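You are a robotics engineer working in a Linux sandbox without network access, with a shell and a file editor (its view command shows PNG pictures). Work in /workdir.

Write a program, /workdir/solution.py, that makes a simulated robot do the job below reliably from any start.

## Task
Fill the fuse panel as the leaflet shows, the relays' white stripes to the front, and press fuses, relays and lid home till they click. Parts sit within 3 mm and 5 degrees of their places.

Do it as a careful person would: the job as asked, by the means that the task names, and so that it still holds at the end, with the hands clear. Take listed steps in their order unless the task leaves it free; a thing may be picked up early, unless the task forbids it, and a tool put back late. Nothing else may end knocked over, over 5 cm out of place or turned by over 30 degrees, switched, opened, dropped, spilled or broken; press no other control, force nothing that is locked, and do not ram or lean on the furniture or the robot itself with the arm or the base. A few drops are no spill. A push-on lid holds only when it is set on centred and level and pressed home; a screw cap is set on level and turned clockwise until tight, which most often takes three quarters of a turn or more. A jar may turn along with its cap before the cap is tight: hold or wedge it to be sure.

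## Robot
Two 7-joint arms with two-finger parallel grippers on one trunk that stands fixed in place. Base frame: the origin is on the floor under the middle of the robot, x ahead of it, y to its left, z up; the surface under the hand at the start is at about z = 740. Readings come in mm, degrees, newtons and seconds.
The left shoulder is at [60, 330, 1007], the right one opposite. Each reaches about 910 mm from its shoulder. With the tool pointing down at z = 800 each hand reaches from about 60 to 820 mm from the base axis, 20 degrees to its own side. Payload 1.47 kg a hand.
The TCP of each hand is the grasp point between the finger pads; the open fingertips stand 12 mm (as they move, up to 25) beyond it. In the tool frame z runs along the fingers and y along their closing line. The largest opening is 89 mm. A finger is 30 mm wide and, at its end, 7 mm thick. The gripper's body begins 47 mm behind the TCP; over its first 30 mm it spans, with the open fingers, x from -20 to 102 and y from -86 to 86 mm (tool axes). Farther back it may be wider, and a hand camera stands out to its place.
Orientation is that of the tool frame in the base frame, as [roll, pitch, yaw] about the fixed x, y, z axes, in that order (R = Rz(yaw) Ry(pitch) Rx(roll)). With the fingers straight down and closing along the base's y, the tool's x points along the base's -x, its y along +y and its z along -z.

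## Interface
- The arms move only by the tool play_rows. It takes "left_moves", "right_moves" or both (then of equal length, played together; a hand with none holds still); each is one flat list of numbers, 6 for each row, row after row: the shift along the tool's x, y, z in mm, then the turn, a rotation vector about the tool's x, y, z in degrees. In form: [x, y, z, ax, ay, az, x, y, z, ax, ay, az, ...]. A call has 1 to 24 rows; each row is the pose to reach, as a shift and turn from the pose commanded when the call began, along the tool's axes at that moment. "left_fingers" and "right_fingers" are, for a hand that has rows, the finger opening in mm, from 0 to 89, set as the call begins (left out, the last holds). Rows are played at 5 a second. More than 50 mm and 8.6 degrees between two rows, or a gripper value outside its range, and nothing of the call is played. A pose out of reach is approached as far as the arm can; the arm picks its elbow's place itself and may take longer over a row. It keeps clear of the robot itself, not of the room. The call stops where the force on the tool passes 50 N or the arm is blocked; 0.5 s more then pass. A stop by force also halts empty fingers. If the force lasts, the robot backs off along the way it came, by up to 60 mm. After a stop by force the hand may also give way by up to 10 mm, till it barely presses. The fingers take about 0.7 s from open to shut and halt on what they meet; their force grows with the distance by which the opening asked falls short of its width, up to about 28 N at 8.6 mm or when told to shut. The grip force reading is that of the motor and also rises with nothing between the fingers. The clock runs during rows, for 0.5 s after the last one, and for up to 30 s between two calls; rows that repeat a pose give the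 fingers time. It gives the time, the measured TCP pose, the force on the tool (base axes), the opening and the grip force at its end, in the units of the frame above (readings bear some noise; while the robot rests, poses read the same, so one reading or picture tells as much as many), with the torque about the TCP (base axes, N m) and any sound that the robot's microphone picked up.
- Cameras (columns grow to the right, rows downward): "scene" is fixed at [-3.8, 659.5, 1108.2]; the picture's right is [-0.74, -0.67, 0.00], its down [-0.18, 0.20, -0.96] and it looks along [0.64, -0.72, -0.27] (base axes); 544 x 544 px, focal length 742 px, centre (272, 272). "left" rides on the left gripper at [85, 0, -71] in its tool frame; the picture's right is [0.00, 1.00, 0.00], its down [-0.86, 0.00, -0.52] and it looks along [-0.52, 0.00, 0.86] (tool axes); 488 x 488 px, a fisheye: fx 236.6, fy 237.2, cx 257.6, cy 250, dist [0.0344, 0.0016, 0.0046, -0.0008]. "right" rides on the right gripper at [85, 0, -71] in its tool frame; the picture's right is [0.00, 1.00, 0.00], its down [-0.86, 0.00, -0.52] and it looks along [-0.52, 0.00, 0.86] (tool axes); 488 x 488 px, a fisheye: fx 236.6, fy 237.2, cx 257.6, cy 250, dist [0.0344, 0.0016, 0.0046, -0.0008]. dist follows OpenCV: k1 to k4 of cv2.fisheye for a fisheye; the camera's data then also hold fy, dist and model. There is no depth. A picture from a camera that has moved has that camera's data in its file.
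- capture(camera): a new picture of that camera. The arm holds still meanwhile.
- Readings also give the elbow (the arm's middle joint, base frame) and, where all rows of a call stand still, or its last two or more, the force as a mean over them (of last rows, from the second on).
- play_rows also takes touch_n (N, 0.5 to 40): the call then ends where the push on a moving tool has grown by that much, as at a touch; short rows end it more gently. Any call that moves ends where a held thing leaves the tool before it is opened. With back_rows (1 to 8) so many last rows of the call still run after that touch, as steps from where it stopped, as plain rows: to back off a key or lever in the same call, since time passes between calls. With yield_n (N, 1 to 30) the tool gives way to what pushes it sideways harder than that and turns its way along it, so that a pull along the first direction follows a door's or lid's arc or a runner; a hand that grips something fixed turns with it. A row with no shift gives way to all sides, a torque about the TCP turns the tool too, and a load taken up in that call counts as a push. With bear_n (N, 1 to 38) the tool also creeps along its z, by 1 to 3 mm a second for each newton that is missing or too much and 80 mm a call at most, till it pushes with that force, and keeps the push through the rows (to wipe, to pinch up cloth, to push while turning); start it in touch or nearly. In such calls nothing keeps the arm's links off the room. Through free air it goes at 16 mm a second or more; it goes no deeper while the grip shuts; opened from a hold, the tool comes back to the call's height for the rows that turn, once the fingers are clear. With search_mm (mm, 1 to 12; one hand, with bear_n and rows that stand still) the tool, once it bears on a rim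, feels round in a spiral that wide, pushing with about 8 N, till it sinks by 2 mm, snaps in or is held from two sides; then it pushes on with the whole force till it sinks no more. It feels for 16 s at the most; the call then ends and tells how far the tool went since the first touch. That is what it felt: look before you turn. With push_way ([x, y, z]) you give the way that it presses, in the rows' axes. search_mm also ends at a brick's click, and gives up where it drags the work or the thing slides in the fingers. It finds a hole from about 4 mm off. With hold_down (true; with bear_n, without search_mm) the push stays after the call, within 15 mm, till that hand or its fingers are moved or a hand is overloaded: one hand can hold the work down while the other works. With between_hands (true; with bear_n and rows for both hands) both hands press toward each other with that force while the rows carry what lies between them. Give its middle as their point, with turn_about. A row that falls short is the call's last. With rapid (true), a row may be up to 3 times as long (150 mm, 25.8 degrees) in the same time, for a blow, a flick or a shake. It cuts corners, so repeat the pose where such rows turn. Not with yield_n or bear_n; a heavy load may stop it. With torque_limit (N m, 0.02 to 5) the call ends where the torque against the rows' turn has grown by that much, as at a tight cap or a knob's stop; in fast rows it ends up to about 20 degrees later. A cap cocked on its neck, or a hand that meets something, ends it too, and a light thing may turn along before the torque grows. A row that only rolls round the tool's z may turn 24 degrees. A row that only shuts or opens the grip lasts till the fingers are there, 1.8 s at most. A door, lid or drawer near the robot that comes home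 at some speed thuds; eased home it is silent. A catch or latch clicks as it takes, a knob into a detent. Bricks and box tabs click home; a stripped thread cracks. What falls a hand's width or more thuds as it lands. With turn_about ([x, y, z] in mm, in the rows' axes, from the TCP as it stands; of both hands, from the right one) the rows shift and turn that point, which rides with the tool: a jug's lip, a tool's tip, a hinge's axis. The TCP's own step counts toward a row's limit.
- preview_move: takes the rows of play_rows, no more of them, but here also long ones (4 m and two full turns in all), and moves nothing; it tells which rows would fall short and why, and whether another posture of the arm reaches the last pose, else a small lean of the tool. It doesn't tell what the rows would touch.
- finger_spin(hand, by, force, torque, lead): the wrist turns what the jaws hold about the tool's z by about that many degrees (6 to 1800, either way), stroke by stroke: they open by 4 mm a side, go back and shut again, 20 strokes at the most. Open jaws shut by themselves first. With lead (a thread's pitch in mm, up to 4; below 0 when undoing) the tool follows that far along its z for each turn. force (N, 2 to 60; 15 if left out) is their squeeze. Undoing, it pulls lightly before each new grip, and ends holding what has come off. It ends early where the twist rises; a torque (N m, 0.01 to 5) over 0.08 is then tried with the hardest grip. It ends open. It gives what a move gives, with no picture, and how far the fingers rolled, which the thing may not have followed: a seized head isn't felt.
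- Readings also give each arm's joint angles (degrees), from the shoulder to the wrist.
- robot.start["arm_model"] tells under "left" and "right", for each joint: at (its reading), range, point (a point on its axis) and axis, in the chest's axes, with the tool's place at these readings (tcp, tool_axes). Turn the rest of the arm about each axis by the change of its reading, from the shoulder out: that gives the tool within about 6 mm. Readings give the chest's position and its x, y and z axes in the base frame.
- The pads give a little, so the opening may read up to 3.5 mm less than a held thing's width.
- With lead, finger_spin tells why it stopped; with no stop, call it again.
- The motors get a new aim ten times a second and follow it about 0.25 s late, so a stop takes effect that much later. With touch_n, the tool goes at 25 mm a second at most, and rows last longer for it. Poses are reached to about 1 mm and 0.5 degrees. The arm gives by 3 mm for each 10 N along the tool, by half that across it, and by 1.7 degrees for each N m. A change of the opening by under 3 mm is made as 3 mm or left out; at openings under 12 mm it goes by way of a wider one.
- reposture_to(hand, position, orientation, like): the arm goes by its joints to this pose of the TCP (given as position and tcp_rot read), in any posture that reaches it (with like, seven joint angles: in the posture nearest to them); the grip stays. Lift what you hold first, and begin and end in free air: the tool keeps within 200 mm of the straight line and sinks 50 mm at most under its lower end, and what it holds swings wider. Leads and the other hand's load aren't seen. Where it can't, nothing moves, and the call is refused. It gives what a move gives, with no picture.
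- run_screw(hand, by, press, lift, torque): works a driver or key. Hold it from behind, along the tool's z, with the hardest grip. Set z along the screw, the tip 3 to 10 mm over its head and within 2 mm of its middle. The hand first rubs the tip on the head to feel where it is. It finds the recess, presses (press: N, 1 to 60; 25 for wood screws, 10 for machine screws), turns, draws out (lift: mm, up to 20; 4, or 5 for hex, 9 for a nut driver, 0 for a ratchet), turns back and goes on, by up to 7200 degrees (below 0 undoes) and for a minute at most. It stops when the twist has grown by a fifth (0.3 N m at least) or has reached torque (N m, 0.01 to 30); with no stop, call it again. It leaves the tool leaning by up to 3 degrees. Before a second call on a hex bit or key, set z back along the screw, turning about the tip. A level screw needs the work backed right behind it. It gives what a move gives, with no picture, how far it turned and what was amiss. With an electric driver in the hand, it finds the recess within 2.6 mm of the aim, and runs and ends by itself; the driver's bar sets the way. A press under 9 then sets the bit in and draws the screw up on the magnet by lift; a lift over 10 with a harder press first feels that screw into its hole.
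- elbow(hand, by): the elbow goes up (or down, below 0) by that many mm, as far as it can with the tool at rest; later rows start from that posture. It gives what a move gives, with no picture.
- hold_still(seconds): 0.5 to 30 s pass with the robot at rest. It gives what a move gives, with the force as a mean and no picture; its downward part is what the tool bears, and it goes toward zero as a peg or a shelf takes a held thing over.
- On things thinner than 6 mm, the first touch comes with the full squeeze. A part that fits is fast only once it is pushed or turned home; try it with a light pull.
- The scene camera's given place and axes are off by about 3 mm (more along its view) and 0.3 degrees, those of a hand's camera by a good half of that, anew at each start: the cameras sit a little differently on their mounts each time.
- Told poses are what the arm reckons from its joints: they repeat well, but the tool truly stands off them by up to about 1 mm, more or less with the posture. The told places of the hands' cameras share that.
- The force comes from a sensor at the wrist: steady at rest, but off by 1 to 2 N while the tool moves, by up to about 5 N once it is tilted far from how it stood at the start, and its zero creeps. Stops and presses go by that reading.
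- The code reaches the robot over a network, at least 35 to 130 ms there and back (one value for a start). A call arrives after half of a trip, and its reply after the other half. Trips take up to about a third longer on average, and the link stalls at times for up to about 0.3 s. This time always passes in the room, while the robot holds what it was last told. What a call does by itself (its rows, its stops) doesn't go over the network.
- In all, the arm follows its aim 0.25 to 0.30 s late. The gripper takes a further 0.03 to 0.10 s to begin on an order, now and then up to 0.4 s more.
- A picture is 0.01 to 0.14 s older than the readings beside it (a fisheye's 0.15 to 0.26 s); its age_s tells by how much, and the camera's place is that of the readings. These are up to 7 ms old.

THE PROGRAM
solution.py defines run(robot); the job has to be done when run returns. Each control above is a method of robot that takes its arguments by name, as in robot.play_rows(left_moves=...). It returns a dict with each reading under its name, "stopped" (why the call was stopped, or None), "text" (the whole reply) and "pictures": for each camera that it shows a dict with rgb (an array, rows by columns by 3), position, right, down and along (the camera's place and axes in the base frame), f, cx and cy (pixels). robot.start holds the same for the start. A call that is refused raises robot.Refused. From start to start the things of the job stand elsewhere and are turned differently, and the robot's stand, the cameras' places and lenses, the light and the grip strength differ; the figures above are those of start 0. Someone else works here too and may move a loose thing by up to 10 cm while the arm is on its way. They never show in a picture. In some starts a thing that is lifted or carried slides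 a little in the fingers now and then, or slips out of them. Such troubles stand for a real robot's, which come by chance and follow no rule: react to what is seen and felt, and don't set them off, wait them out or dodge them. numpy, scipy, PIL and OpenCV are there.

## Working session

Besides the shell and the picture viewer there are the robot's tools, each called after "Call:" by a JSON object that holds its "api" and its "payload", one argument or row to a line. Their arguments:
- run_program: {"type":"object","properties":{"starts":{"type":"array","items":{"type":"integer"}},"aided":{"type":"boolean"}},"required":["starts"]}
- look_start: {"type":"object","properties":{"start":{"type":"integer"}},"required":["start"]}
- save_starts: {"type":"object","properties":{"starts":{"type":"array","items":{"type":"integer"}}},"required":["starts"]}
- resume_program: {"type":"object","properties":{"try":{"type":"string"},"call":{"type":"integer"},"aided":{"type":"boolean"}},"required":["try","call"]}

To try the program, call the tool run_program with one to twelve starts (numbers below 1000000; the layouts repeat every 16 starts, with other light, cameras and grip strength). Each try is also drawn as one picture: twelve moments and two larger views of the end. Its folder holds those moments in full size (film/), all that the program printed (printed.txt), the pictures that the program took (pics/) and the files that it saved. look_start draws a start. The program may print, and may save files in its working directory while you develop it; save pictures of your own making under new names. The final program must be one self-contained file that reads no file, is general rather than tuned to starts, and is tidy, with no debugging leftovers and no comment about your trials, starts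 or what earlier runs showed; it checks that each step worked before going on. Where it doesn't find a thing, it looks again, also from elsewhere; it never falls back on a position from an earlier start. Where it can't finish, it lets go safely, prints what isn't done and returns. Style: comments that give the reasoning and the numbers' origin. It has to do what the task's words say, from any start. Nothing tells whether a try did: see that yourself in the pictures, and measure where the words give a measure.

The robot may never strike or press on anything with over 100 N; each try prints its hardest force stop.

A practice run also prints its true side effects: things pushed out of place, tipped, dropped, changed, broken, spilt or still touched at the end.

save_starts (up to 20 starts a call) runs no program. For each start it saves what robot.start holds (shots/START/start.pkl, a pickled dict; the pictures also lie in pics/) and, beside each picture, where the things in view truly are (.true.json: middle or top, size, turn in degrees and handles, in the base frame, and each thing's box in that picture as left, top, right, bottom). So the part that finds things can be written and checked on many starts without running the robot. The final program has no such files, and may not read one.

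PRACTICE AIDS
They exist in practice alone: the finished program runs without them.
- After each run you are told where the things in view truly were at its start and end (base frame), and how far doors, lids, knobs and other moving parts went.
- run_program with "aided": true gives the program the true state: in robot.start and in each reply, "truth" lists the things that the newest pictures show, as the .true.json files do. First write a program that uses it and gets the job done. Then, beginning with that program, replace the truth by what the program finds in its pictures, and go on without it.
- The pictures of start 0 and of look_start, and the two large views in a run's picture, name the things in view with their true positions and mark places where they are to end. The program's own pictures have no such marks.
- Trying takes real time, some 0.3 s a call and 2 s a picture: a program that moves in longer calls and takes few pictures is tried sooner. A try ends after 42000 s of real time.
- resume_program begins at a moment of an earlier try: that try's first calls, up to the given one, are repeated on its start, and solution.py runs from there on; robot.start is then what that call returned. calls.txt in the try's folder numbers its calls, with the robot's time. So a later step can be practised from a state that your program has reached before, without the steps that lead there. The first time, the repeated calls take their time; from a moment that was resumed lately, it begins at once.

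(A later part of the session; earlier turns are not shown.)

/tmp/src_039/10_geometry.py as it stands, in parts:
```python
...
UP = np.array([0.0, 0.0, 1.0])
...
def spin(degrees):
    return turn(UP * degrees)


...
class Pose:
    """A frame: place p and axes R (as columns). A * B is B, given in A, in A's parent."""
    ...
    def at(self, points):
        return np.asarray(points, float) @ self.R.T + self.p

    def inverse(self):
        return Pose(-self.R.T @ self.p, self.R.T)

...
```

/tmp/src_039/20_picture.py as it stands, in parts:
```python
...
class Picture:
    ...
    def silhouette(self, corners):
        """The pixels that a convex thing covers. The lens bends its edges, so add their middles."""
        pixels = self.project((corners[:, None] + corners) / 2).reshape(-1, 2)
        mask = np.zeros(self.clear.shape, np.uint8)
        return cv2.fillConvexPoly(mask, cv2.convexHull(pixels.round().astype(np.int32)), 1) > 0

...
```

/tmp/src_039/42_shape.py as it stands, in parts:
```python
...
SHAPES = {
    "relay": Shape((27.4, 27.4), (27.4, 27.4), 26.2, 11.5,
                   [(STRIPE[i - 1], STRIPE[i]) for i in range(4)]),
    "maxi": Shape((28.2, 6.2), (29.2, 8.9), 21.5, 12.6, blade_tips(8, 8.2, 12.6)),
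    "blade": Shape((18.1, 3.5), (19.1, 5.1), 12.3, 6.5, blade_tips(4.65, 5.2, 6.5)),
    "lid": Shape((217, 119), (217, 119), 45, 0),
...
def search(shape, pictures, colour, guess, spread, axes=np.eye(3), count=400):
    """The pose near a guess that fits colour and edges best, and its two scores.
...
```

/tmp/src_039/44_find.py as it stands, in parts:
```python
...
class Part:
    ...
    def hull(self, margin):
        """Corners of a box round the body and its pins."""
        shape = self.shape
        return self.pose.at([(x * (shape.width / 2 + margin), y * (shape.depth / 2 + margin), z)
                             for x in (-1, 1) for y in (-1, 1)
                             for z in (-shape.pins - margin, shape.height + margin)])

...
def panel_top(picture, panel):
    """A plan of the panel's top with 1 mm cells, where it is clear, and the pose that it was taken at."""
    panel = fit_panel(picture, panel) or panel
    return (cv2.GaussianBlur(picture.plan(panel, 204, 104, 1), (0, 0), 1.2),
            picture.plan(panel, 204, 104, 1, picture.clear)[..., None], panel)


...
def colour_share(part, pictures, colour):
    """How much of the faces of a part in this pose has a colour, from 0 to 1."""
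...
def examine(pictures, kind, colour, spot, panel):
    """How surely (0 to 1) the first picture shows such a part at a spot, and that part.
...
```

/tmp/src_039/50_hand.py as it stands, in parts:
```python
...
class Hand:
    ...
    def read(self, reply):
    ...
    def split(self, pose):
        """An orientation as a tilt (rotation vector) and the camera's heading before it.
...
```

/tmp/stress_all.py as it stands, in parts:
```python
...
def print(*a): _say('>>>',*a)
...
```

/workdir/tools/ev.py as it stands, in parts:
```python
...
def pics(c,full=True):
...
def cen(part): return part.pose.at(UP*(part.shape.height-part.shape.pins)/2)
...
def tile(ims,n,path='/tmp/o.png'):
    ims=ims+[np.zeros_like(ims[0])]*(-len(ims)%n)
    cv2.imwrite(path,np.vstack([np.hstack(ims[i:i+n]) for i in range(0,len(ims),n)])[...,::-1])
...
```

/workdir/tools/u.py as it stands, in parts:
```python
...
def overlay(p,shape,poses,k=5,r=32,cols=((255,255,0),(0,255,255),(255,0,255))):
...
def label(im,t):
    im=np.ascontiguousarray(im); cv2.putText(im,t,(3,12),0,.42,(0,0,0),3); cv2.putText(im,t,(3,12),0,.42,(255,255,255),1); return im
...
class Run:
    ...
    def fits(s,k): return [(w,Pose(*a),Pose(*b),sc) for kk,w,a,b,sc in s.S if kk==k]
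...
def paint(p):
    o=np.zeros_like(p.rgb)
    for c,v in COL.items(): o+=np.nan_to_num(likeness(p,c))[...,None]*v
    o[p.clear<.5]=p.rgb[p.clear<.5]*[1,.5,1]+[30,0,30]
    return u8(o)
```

Call:
{"api": "run_program", "payload": {
  "starts": [300,301,302,303,304,305,306,307],
  "aided": true
}}

```text
start 300: the program ran to its end; ended at 2343 s after 1680 calls; force stops 0; side effects: none; picture: runs/039_start300/film.png
truly, at the start (base frame, mm): grey relay middle [537.0, -422.0, 759.0], turned -85.0 degrees; black relay middle [593.0, -501.0, 759.0], turned -56.0 degrees; green relay middle [496.0, -337.0, 759.0], turned -105.0 degrees; green maxi fuse middle [815.0, 34.0, 764.0], turned -69.0 degrees; blue maxi fuse middle [794.0, 90.0, 764.0], turned -69.0 degrees; red blade fuse middle [615.0, 110.0, 757.0], turned -114.0 degrees; orange blade fuse middle [556.0, 86.0, 757.0], turned -114.0 degrees; yellow blade fuse middle [578.0, 26.0, 757.0], turned -114.0 degrees; blue blade fuse middle [594.0, 170.0, 757.0], turned -114.0 degrees; blue blade fuse middle [596.0, 68.0, 757.0], turned -114.0 degrees; white blade fuse middle [538.0, 44.0, 757.0], turned -114.0 degrees; red blade fuse middle [575.0, 128.0, 757.0], turned -114.0 degrees; yellow blade fuse middle [634.0, 152.0, 757.0], turned -114.0 degrees; panel lid middle [748.0, -508.0, 772.0], turned -69.0 degrees; long fuse holder middle [586.0, 98.0, 747.0], turned -114.0 degrees
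truly, at the end (base frame, mm): yellow blade fuse middle [651.0, -199.0, 779.0], turned -90.0 degrees; panel lid middle [690.0, -180.0, 796.0], turned -90.0 degrees

start 301: the program ran to its end; ended at 2351 s after 1710 calls; force stops 1, the hardest at 50 N; side effects: none; picture: runs/039_start301/film.png
truly, at the start (base frame, mm): grey relay middle [533.0, -329.0, 759.0], turned -71.0 degrees; black relay middle [408.0, -395.0, 759.0], turned -118.0 degrees; green relay middle [481.0, -193.0, 754.0], turned -115.0 degrees; green maxi fuse middle [729.0, 169.0, 764.0], turned -63.0 degrees; blue maxi fuse middle [702.0, 223.0, 764.0], turned -63.0 degrees; red blade fuse middle [595.0, 189.0, 757.0], turned -97.0 degrees; orange blade fuse middle [546.0, 149.0, 757.0], turned -97.0 degrees; yellow blade fuse middle [584.0, 98.0, 757.0], turned -97.0 degrees; blue blade fuse middle [557.0, 240.0, 757.0], turned -97.0 degrees; blue blade fuse middle [589.0, 144.0, 757.0], turned -97.0 degrees; white blade fuse middle [540.0, 104.0, 757.0], turned -97.0 degrees; red blade fuse middle [551.0, 195.0, 757.0], turned -97.0 degrees; yellow blade fuse middle [601.0, 235.0, 757.0], turned -97.0 degrees; panel lid middle [761.0, -362.0, 772.0], turned -34.0 degrees; long fuse holder middle [570.0, 169.0, 747.0], turned -97.0 degrees; short fuse holder middle [716.0, 196.0, 750.0], turned -63.0 degrees
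truly, at the end (base frame, mm): grey relay middle [670.0, -14.0, 784.0], turned -90.0 degrees; black relay middle [669.0, -80.0, 785.0], turned -90.0 degrees; green relay middle [670.0, -146.0, 784.0], turned -90.0 degrees; green maxi fuse middle [628.0, -155.0, 781.0], turned -90.0 degrees; blue maxi fuse middle [601.0, -155.0, 782.0], turned 90.0 degrees; red blade fuse middle [601.0, -65.0, 779.0], turned -90.0 degrees; orange blade fuse middle [628.0, -31.0, 779.0], turned -90.0 degrees; yellow blade fuse middle [601.0, -99.0, 779.0], turned -90.0 degrees; blue blade fuse middle [628.0, -99.0, 779.0], turned -90.0 degrees; blue blade fuse middle [601.0, 3.0, 779.0], turned -90.0 degrees; white blade fuse middle [601.0, -31.0, 779.0], turned -90.0 degrees; red blade fuse middle [628.0, 3.0, 779.0], turned -90.0 degrees; yellow blade fuse middle [628.0, -65.0, 779.0], turned 90.0 degrees; panel lid middle [640.0, -80.0, 796.0], turned -90.0 degrees

start 302: the program crashed; ended at 1257 s after 952 calls; force stops 0; side effects: none; picture: runs/039_start302/film.png
truly, at the start (base frame, mm): grey relay middle [476.0, -195.0, 759.0], turned -85.0 degrees; black relay middle [468.0, -337.0, 759.0], turned -85.0 degrees; green relay middle [502.0, -258.0, 754.0], turned 161.0 degrees; green maxi fuse middle [685.0, 165.0, 764.0], turned -74.0 degrees; blue maxi fuse middle [669.0, 222.0, 764.0], turned -74.0 degrees; red blade fuse middle [597.0, 282.0, 757.0], turned -87.0 degrees; orange blade fuse middle [555.0, 234.0, 757.0], turned -87.0 degrees; yellow blade fuse middle [601.0, 190.0, 757.0], turned -87.0 degrees; blue blade fuse middle [550.0, 325.0, 757.0], turned -87.0 degrees; blue blade fuse middle [599.0, 236.0, 757.0], turned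 -87.0 degrees; white blade fuse middle [557.0, 188.0, 757.0], turned -87.0 degrees; red blade fuse middle [553.0, 280.0, 757.0], turned -87.0 degrees; yellow blade fuse middle [594.0, 328.0, 757.0], turned -87.0 degrees; panel lid middle [686.0, -327.0, 772.0], turned -104.0 degrees; long fuse holder middle [576.0, 258.0, 747.0], turned -87.0 degrees
truly, at the end (base frame, mm): grey relay middle [670.0, 36.0, 784.0], turned -90.0 degrees; black relay middle [653.0, -94.0, 790.0], turned 173.0 degrees; green relay middle [502.0, -258.0, 754.0], turned 161.0 degrees; green maxi fuse middle [685.0, 165.0, 764.0], turned -74.0 degrees; blue maxi fuse middle [669.0, 222.0, 764.0], turned -74.0 degrees; red blade fuse middle [597.0, 282.0, 757.0], turned -87.0 degrees; orange blade fuse middle [555.0, 234.0, 757.0], turned -87.0 degrees; yellow blade fuse middle [601.0, 190.0, 757.0], turned -87.0 degrees; blue blade fuse middle [550.0, 325.0, 757.0], turned -87.0 degrees; blue blade fuse middle [599.0, 236.0, 757.0], turned -87.0 degrees; white blade fuse middle [557.0, 188.0, 757.0], turned -87.0 degrees; red blade fuse middle [553.0, 280.0, 757.0], turned -87.0 degrees; yellow blade fuse middle [594.0, 328.0, 757.0], turned -87.0 degrees; panel lid middle [686.0, -327.0, 772.0], turned -104.0 degrees; long fuse holder middle [576.0, 258.0, 747.0], turned -87.0 degrees; short fuse holder middle [677.0, 193.0, 750.0], turned -74.0 degrees
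budget spent

start 303: the program crashed; ended at 2047 s after 1347 calls; force stops 0; side effects: none; picture: runs/039_start303/film.png
truly, at the start (base frame, mm): grey relay middle [570.0, -304.0, 759.0], turned -102.0 degrees; black relay middle [602.0, -366.0, 759.0], turned -124.0 degrees; green relay middle [525.0, -219.0, 759.0], turned -100.0 degrees; green maxi fuse middle [762.0, 171.0, 764.0], turned -79.0 degrees; blue maxi fuse middle [750.0, 229.0, 764.0], turned -79.0 degrees; red blade fuse middle [649.0, 276.0, 757.0], turned -112.0 degrees; orange blade fuse middle [590.0, 250.0, 757.0], turned -112.0 degrees; yellow blade fuse middle [614.0, 191.0, 757.0], turned -112.0 degrees; blue blade fuse middle [625.0, 335.0, 757.0], turned -112.0 degrees; blue blade fuse middle [631.0, 233.0, 757.0], turned -112.0 degrees; white blade fuse middle [573.0, 207.0, 757.0], turned -112.0 degrees; red blade fuse middle [608.0, 293.0, 757.0], turned -112.0 degrees; yellow blade fuse middle [666.0, 319.0, 757.0], turned -112.0 degrees; panel lid middle [716.0, -316.0, 772.0], turned -91.0 degrees; long fuse holder middle [620.0, 263.0, 747.0], turned -112.0 degrees
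truly, at the end (base frame, mm): grey relay middle [720.0, 36.0, 784.0], turned -90.0 degrees; black relay middle [720.0, -30.0, 785.0], turned -90.0 degrees; green relay middle [720.0, -96.0, 784.0], turned -90.0 degrees; green maxi fuse middle [678.0, -105.0, 780.0], turned 90.0 degrees; blue maxi fuse middle [620.0, -45.0, 756.0], turned 86.0 degrees; red blade fuse middle [654.0, 273.0, 757.0], turned -111.0 degrees; orange blade fuse middle [596.0, 245.0, 757.0], turned -111.0 degrees; yellow blade fuse middle [620.0, 187.0, 757.0], turned -112.0 degrees; blue blade fuse middle [626.0, 323.0, 757.0], turned -111.0 degrees; blue blade fuse middle [638.0, 229.0, 757.0], turned -111.0 degrees; white blade fuse middle [580.0, 203.0, 757.0], turned -111.0 degrees; red blade fuse middle [612.0, 289.0, 757.0], turned -110.0 degrees; yellow blade fuse middle [670.0, 316.0, 757.0], turned -111.0 degrees; panel lid middle [716.0, -316.0, 772.0], turned -91.0 degrees; long fuse holder middle [625.0, 259.0, 747.0], turned -111.0 degrees
budget spent

start 304: the program ran to its end; ended at 2401 s after 1633 calls; force stops 1, the hardest at 50 N; side effects: none; picture: runs/039_start304/film.png
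truly, at the start (base frame, mm): grey relay middle [468.0, -312.0, 759.0], turned -98.0 degrees; black relay middle [576.0, -398.0, 754.0], turned 116.0 degrees; green relay middle [446.0, -157.0, 759.0], turned -120.0 degrees; green maxi fuse middle [696.0, 168.0, 764.0], turned -122.0 degrees; blue maxi fuse middle [728.0, 219.0, 764.0], turned -122.0 degrees; red blade fuse middle [567.0, 234.0, 757.0], turned -82.0 degrees; orange blade fuse middle [529.0, 182.0, 757.0], turned -82.0 degrees; yellow blade fuse middle [579.0, 143.0, 757.0], turned -82.0 degrees; blue blade fuse middle [517.0, 273.0, 757.0], turned -82.0 degrees; blue blade fuse middle [573.0, 188.0, 757.0], turned -82.0 degrees; white blade fuse middle [536.0, 137.0, 757.0], turned -82.0 degrees; red blade fuse middle [523.0, 228.0, 757.0], turned -82.0 degrees; yellow blade fuse middle [560.0, 279.0, 757.0], turned -82.0 degrees; panel lid middle [714.0, -313.0, 772.0], turned -92.0 degrees; long fuse holder middle [548.0, 208.0, 747.0], turned -82.0 degrees
truly, at the end (base frame, mm): grey relay middle [670.0, 36.0, 784.0], turned -90.0 degrees; black relay middle [670.0, -30.0, 784.0], turned -90.0 degrees; green relay middle [670.0, -96.0, 784.0], turned -90.0 degrees; green maxi fuse middle [628.0, -105.0, 781.0], turned -90.0 degrees; blue maxi fuse middle [601.0, -105.0, 781.0], turned -90.0 degrees; red blade fuse middle [601.0, -15.0, 779.0], turned -90.0 degrees; orange blade fuse middle [628.0, 19.0, 779.0], turned 90.0 degrees; yellow blade fuse middle [601.0, -49.0, 779.0], turned -90.0 degrees; blue blade fuse middle [628.0, -49.0, 779.0], turned -90.0 degrees; blue blade fuse middle [601.0, 53.0, 779.0], turned -90.0 degrees; white blade fuse middle [601.0, 19.0, 779.0], turned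 -90.0 degrees; red blade fuse middle [628.0, 53.0, 779.0], turned -90.0 degrees; yellow blade fuse middle [628.0, -15.0, 779.0], turned -90.0 degrees; panel lid middle [640.0, -30.0, 796.0], turned -90.0 degrees

start 305: the program ran to its end; ended at 2692 s after 2027 calls; force stops 2, the hardest at 50 N; side effects: none; picture: runs/039_start305/film.png
truly, at the start (base frame, mm): grey relay middle [599.0, -334.0, 759.0], turned -123.0 degrees; black relay middle [536.0, -332.0, 759.0], turned -117.0 degrees; green relay middle [570.0, -230.0, 754.0], turned -92.0 degrees; green maxi fuse middle [730.0, 88.0, 764.0], turned -88.0 degrees; blue maxi fuse middle [728.0, 148.0, 764.0], turned -88.0 degrees; red blade fuse middle [615.0, 206.0, 757.0], turned -61.0 degrees; orange blade fuse middle [600.0, 144.0, 757.0], turned -61.0 degrees; yellow blade fuse middle [660.0, 126.0, 757.0], turned -61.0 degrees; blue blade fuse middle [554.0, 224.0, 757.0], turned -61.0 degrees; blue blade fuse middle [638.0, 166.0, 757.0], turned -61.0 degrees; white blade fuse middle [622.0, 104.0, 757.0], turned -61.0 degrees; red blade fuse middle [577.0, 184.0, 757.0], turned -61.0 degrees; yellow blade fuse middle [593.0, 246.0, 757.0], turned -61.0 degrees; panel lid middle [781.0, -336.0, 772.0], turned -109.0 degrees; long fuse holder middle [607.0, 175.0, 747.0], turned -61.0 degrees; short fuse holder middle [729.0, 118.0, 750.0], turned -88.0 degrees
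truly, at the end (base frame, mm): grey relay middle [720.0, -14.0, 784.0], turned -90.0 degrees; black relay middle [720.0, -80.0, 784.0], turned -90.0 degrees; green relay middle [720.0, -146.0, 784.0], turned -90.0 degrees; green maxi fuse middle [678.0, -155.0, 780.0], turned -90.0 degrees; blue maxi fuse middle [651.0, -155.0, 781.0], turned -90.0 degrees; red blade fuse middle [678.0, 3.0, 779.0], turned 90.0 degrees; orange blade fuse middle [678.0, -31.0, 779.0], turned -90.0 degrees; yellow blade fuse middle [651.0, -99.0, 779.0], turned -90.0 degrees; blue blade fuse middle [651.0, 3.0, 779.0], turned -90.0 degrees; blue blade fuse middle [678.0, -99.0, 779.0], turned 90.0 degrees; white blade fuse middle [651.0, -31.0, 779.0], turned -90.0 degrees; red blade fuse middle [651.0, -65.0, 780.0], turned -90.0 degrees; yellow blade fuse middle [678.0, -65.0, 779.0], turned -90.0 degrees; panel lid middle [690.0, -80.0, 796.0], turned -90.0 degrees

start 306: the program ran to its end; ended at 2731 s after 2019 calls; force stops 3, the hardest at 51 N; side effects: none; picture: runs/039_start306/film.png
truly, at the start (base frame, mm): grey relay middle [470.0, -318.0, 759.0], turned -123.0 degrees; black relay middle [479.0, -491.0, 754.0], turned -87.0 degrees; green relay middle [489.0, -405.0, 759.0], turned -125.0 degrees; green maxi fuse middle [799.0, 34.0, 764.0], turned -61.0 degrees; blue maxi fuse middle [770.0, 86.0, 764.0], turned -61.0 degrees; red blade fuse middle [540.0, 35.0, 757.0], turned -118.0 degrees; orange blade fuse middle [480.0, 15.0, 757.0], turned -118.0 degrees; yellow blade fuse middle [497.0, -46.0, 757.0], turned -118.0 degrees; blue blade fuse middle [523.0, 96.0, 757.0], turned -118.0 degrees; blue blade fuse middle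 [518.0, -5.0, 757.0], turned -118.0 degrees; white blade fuse middle [458.0, -25.0, 757.0], turned -118.0 degrees; red blade fuse middle [501.0, 56.0, 757.0], turned -118.0 degrees; yellow blade fuse middle [562.0, 76.0, 757.0], turned -118.0 degrees; panel lid middle [658.0, -505.0, 772.0], turned -98.0 degrees; long fuse holder middle [510.0, 25.0, 747.0], turned -118.0 degrees
truly, at the end (base frame, mm): red blade fuse middle [601.0, -165.0, 779.0], turned -90.0 degrees; yellow blade fuse middle [601.0, -199.0, 779.0], turned 90.0 degrees; panel lid middle [640.0, -180.0, 796.0], turned -90.0 degrees

start 307: the program crashed; ended at 3138 s after 2316 calls; force stops 1, the hardest at 50 N; side effects: none; picture: runs/039_start307/film.png
truly, at the start (base frame, mm): grey relay middle [508.0, -232.0, 759.0], turned -79.0 degrees; black relay middle [526.0, -290.0, 759.0], turned -109.0 degrees; green relay middle [560.0, -169.0, 759.0], turned -84.0 degrees; green maxi fuse middle [798.0, 223.0, 764.0], turned -65.0 degrees; blue maxi fuse middle [773.0, 278.0, 764.0], turned -65.0 degrees; red blade fuse middle [530.0, 218.0, 757.0], turned -68.0 degrees; orange blade fuse middle [507.0, 159.0, 757.0], turned -68.0 degrees; yellow blade fuse middle [565.0, 133.0, 757.0], turned -68.0 degrees; blue blade fuse middle [472.0, 244.0, 757.0], turned -68.0 degrees; blue blade fuse middle [547.0, 176.0, 757.0], turned -68.0 degrees; white blade fuse middle [524.0, 117.0, 757.0], turned -68.0 degrees; red blade fuse middle [489.0, 202.0, 757.0], turned -68.0 degrees; yellow blade fuse middle [513.0, 261.0, 757.0], turned -68.0 degrees; panel lid middle [708.0, -272.0, 772.0], turned -85.0 degrees; long fuse holder middle [518.0, 189.0, 747.0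], turned -68.0 degrees
truly, at the end (base frame, mm): grey relay middle [720.0, 36.0, 784.0], turned -90.0 degrees; black relay middle [720.0, -30.0, 784.0], turned -90.0 degrees; green relay middle [720.0, -96.0, 784.0], turned -90.0 degrees; green maxi fuse middle [678.0, -105.0, 782.0], turned -90.0 degrees; blue maxi fuse middle [651.0, -105.0, 781.0], turned 90.0 degrees; red blade fuse middle [651.0, -15.0, 779.0], turned 90.0 degrees; orange blade fuse middle [678.0, 19.0, 779.0], turned 90.0 degrees; yellow blade fuse middle [678.0, -15.0, 779.0], turned -90.0 degrees; blue blade fuse middle [678.0, -49.0, 779.0], turned -90.0 degrees; blue blade fuse middle [651.0, 53.0, 779.0], turned 90.0 degrees; white blade fuse middle [651.0, 19.0, 779.0], turned -90.0 degrees; red blade fuse middle [678.0, 53.0, 779.0], turned -90.0 degrees; yellow blade fuse middle [622.0, 44.0, 750.0], turned -82.0 degrees; panel lid middle [708.0, -272.0, 772.0], turned -85.0 degrees
budget spent
```

```bash
cd /workdir; python3 tools/st.py 039 0 | cut -c1-330; grep -c DROP runs/039*/trace.txt | tr '\n' ' '; cp -r src /tmp/src_039
```

```text
   [186 relay black 0 : p, DROP hover, p, m*2, OK
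   [618 maxi blue 75 : p, DROP approach, S, p*2, m, OK
039_start300 ok 14 of 14 [1680 2343s] end real 2639 pictures 191 step ('lid', 'black'
   [427 maxi green 75 : p, DROP approach, p, SLIP, S, F, p, SLIP, S, F, p, GONE, p, SLIP, S, F, p*2, OK
   [1250 blade white -49 : p, DROP approach, S, F, shut to 0.0 mm, S, F, shut to 0.0 mm, S, F, shut to 0.0 mm, S, F, p*2, OK
039_start301 ok 14 of 14 [1710 2351s] end real 2649 pictures 226 step ('lid', 'black'
   [302 relay black 0 : p, DROP approach, survey*3
039_start302 ok 1 of 2 [953 1257s] end real 1353 pictures 195 step ('relay', 'black
   [49 relay grey -66 : p, SLIP, p, OK
   [308 relay green 66 : p*3, SLIP, p*4, OK
   [697 maxi blue 75 : p, DROP approach, F, GONE, F, GONE, F, GONE, F, BUMP, F, GONE, F, BUMP, F, GONE, F, BUMP, F, GONE, F, BUMP, survey, F, GONE, survey, F, shut to 0.0 mm, survey
039_start303 ok 4 of 5 [1348 2047s] end real 2168 pictures 241 step ('maxi', 'blue'
   [881 blade orange -49 : p, DROP approach, S, BUMP, S, BUMP, S, F, BUMP, S, F, p*2, OK
039_start304 ok 14 of 14 [1633 2400s] end real 2660 pictures 214 step ('lid', 'black'
   [47 relay grey -66 : p, DROP approach, p*2, GONE, p*2, OK
   [418 relay green 66 : p*2, DROP approach, survey, p*3, OK
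   [1003 blade red -83 : p, DROP approach, S, p*2, loose, m, OK
039_start305 ok 14 of 14 [2027 2692s] end real 3014 pictures 246 step ('lid', 'black'
   [46 relay grey -66 : p, DROP approach, F, p*2, GONE, p*2, OK
   [284 relay black 0 : p*2, the table is not where it should be set down, p, DROP approach, p*3, OK
   [1052 blade orange -49 : p, DROP lift, p, loose, m*3, it does not find its way in, F, p*2, OK
   [1338 blade yellow -15 : p, DROP approach, survey, p, OK
039_start306 ok 14 of 14 [2019 2731s] end real 3074 pictures 256 step ('lid', 'black'
   [779 blade yellow -15 : p, DROP approach, F, GONE, F, BUMP, F, GONE, F, BUMP, F, GONE, F, GONE, F, GONE, F, GONE, F, BUMP, F, BUMP, p, OK
   [1448 blade red -15 : p, DROP approach, S, p*2, loose, m, OK
   [1666 blade yellow 19 : survey, F, GONE, F, GONE, F, GONE, F, BUMP, F, GONE, F, BUMP, F, BUMP, F, GONE, F, GONE, F, BUMP, survey, F, GONE, survey*2, F, GONE
039_start307 ok 12 of 13 [2317 3138s] end real 3281 pictures 357 step ('blade', 'yell
runs/039_start300/trace.txt:10 runs/039_start301/trace.txt:8 runs/039_start302/trace.txt:2 runs/039_start303/trace.txt:3 runs/039_start304/trace.txt:8 runs/039_start305/trace.txt:10 runs/039_start306/trace.txt:9 runs/039_start307/trace.txt:9 
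```

```bash
cd /workdir; grep -A22 "blue maxi: DROP" runs/039_start303/trace.txt | cut -c1-200; echo; grep -A12 "yellow blade: DROP" runs/039_start307/trace.txt | head -13| cut -c1-200; echo; grep -A12 "black relay: DROP" runs/039_start302/trace.txt | cut -c1-200
cat > /tmp/v.py <<'EOF'
__name__='x'; exec(open('/workdir/tools/ev.py').read())
ims=[]
for n,step,lo in (('039_start303',('maxi','blue'),700),('039_start307',('blade','yellow'),800)):
    R=Run(n); ks=[k for k in R.ks('pick') if R.E[k]['step'][:2]==step and R.E[k]['call']>lo+10][:4]
    for k in ks:
        F=R.fits(k); p=R[k]
        ims.append(label(overlay(p,SHAPES[step[0]],[F[0][1],F[0][2]],k=3,r=60),'%s #%d sc %.2f'%(n[9:],k,F[0][3])))
    del R
R=Run('039_start302'); c=np.array([653,-94,790.])
ks=[k for k,e in enumerate(R.E) if e['step'] and e['step'][1]=='black' and e['tag'].endswith('inspect') and e['call']>340 and np.linalg.norm((e['position']-c)[:2])<110][:4]
for k in ks: ims.append(label(overlay(R[k],SHAPES['relay'],[Pose(c-13*UP)],k=3,r=60),'302 #%d'%k))
tile(ims,4)
EOF
python3 /tmp/v.py
```

```text
[725 1117s] >>> blue maxi: DROP approach
[725 1117s]   lost at 603 -105 838 left 
[731 1129s]   panel #107 ('0.2 -0.3 -0.1', np.float64(-0.02))
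[736 1134s]   panel #108 ('0.1 -0.2 -0.1', np.float64(-0.0))
[740 1138s]   panel #109 ('0.3 -0.2 0.4', np.float64(0.0))
[745 1144s]   panel #110 ('-0.1 -0.3 -0.1', np.float64(-0.24))
[745 1144s] examine [109, 110, 111] 614 -49 (2.5 2.5) sure 1.00 at 620.4 -43.8 754.4 yaw 86 tilt 133 | err 0.4 1.2 -1.6 yaw 86.0 tilt 142
[745 1144s] free_up
[749 1152s]   panel #111 None
[752 1156s]   panel #112 ('-0.3 -0.9 -1.4', np.float64(0.0))
[756 1164s]   panel #113 ('0.3 -0.6 -0.0', np.float64(-0.03))
[756 1164s] >>> blue maxi: it is no longer where it was seen
[764 1179s]   panel #114 ('0.1 -0.4 -0.4', np.float64(-0.02))
[769 1185s]   panel #115 ('0.3 -0.4 0.1', np.float64(0.01))
[774 1191s]   panel #116 ('0.1 -0.2 -0.4', np.float64(-0.22))
[774 1191s] examine [115, 116, 117] 614 -45 (2.5 2.5) sure 1.00 at 620.5 -44.2 754.5 yaw 85 tilt 136 | err 0.5 0.8 -1.5 yaw 86.0 tilt 142
[774 1191s] free_up
[778 1199s]   panel #117 None
[781 1202s]   panel #118 ('-0.4 -0.7 -1.1', np.float64(-0.03))
[785 1210s]   panel #119 ('0.4 -0.5 -0.1', np.float64(-0.03))
[785 1210s] >>> blue maxi: it is no longer where it was seen
[793 1226s]   panel #120 ('-0.0 -0.2 -0.3', np.float64(-0.01))
[798 1232s]   panel #121 ('0.3 -0.2 0.2', np.float64(0.0))

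[804 1100s] >>> yellow blade: DROP approach
[804 1100s]   lost at 622 -15 839 left 
[810 1111s]   panel #98 ('-0.1 -0.1 -0.4', np.float64(-0.01))
[815 1116s]   panel #99 ('0.1 -0.5 -0.2', np.float64(0.01))
[820 1121s]   panel #100 ('-0.1 -0.4 0.1', np.float64(-0.01))
[825 1127s]   panel #101 ('0.3 -0.8 -0.7', np.float64(-0.09))
[825 1127s] examine [100, 101, 102] 619 37 (2.4 2.3) sure 1.00 at 621.6 42.9 749.3 yaw -15 tilt 89 | err -0.4 -1.1 -0.7 yaw -82.0 tilt 90
[825 1127s] free_up
[831 1141s]   panel #102 ('0.8 0.1 -0.7', np.float64(-0.14))
[834 1144s]   panel #103 None
[838 1152s]   panel #104 ('-0.1 -0.3 0.2', np.float64(-0.02))
[838 1152s] >>> yellow blade: it is no longer where it was seen
[846 1167s]   panel #105 ('-0.0 -0.2 0.2', np.float64(-0.03))

[328 484s] >>> black relay: DROP approach
[328 484s]   lost at 645 -29 841 right 
[335 496s]   panel #54 ('0.2 -0.2 -0.3', np.float64(-0.0))
[340 501s]   panel #55 ('0.4 -0.3 0.1', np.float64(0.0))
[345 506s]   panel #56 ('0.3 -0.5 0.8', np.float64(0.03))
[350 512s]   panel #57 ('0.2 -0.4 -0.5', np.float64(-0.05))
[350 512s] examine [56, 57, 58] 654 -95 (1.3 1.3) sure 0.00 at 650.9 -99.9 796.5 yaw -94 tilt 180 | err -2.1 -5.9 6.5 yaw 173.0 tilt 90
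[355 520s]   panel #58 ('0.1 -0.1 -0.3', np.float64(-0.01))
[360 525s]   panel #59 ('0.2 -0.3 0.2', np.float64(-0.06))
[365 531s]   panel #60 ('0.2 -0.6 -0.6', np.float64(0.02))
[365 531s] examine [59, 60, 61] 636 88 (0.9 0.8) sure 0.00 at 643.9 83.5 808.0 yaw -93 tilt 180 | err -9.1 177.5 18.0 yaw 173.0 tilt 90
[365 531s] survey 1
[370 540s]   panel #61 None
```

View /tmp/o.png

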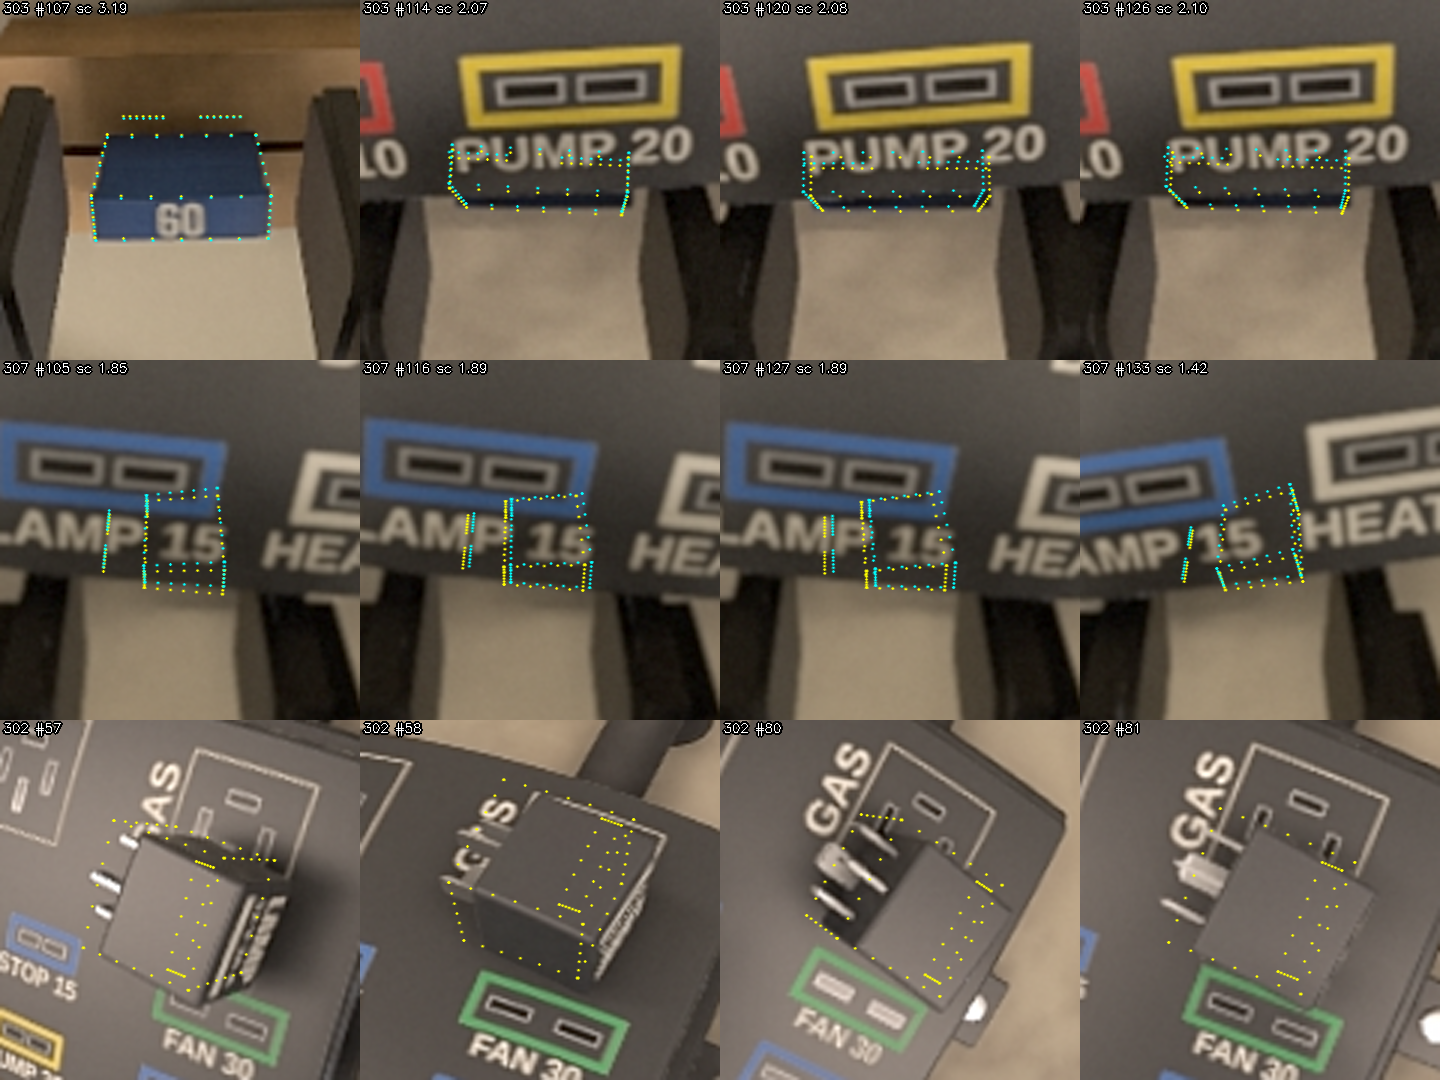

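```bash
cd /workdir; cat > /tmp/v.py <<'EOF'
__name__='x'; exec(open('/workdir/tools/ev.py').read())
import re
def prep(R):
    EM={}
    for h in ('left','right'):
        C=[e for e in R.E[:16] if e['tag']=='prepare' and e['hand']==h]
        v=np.array([l for l in open(R.dir+'/trace.txt') if 'calib True '+h in l][-1].split(h)[1].split(),float)
        EM[h]=np.median([panel_top(p,Pose(v[6:9],spin(v[9])))[0] for p in pics(dict(E=[dict(e,mount=v[:6]) for e in C]),False)],0)
    return EM
ims=[]
for n in ('039_start302','039_start306','039_start305'):
  R=Run(n); EM=prep(R); step=None; cnt=0
  for l in open(R.dir+'/trace.txt'):
    if '=====' in l: step=l.split()[3:5]
    m=re.search(r'examine \[([\d, ]+)\] (\S+) (\S+) .*sure ([\d.]+)',l)
    if not m or step[0]!='relay': continue
    E=[R.E[int(k)] for k in m.group(1).split(',')]; pn=Pose(*E[0]['panel']); spot=np.array([float(m.group(2)),float(m.group(3)),760])
    if not (abs(pn.inverse().at(spot)[:2])<[115,65]).all() or cnt>7: continue
    cnt+=1
    P=pics(dict(E=E,empty=EM[E[0]['hand']])); sure,part=examine(P,'relay',step[1],spot,pn)
    t=[t for t in E[0]['truth'] if t['name']==step[1]+' relay']
    cover=[float(p.loose[p.silhouette(part.hull(0))&(p.clear>.5)].mean().round(2)) for p in P]
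    print(n[9:],step[1],m.group(1),'sure %.2f'%sure,'share %.2f'%colour_share(part,P,step[1]),'cover',cover,'err',t and (cen(part)-t[0]['centre']).round())
    if n.endswith('302') and cnt<3:
        for p in P:
            ims.append(overlay(p,part.shape,[part.pose],k=2,r=60)); p.rgb=paint(p).astype(np.float32)*2; ims.append(overlay(p,part.shape,[part.pose],k=2,r=60))
  del R
tile(ims,6)
EOF
python3 /tmp/v.py
```

```text
302 black 56, 57, 58 sure 0.00 share 0.25 cover [0.11, 0.55, 0.18] err [-2. -6.  7.]
302 black 81, 82, 83 sure 0.00 share 0.25 cover [0.11, 0.54, 0.22] err [-2. -6.  6.]
302 black 87, 88, 89 sure 0.00 share 0.29 cover [0.22, 0.31, 0.17] err [ 0.  3. 16.]
302 black 105, 106, 107 sure 0.02 share 0.33 cover [0.16, 0.56, 0.22] err [-2. -5.  7.]
302 black 133, 134, 135 sure 0.00 share 0.24 cover [0.11, 0.54, 0.16] err [-2. -6.  6.]
302 black 139, 140, 141 sure 0.00 share 0.24 cover [0.22, 0.3, 0.16] err [-1.  4. 15.]
302 black 157, 158, 159 sure 0.00 share 0.28 cover [0.16, 0.56, 0.22] err [-2. -6.  5.]
302 black 185, 186, 187 sure 0.00 share 0.22 cover [0.12, 0.54, 0.18] err [-2. -6.  6.]
```

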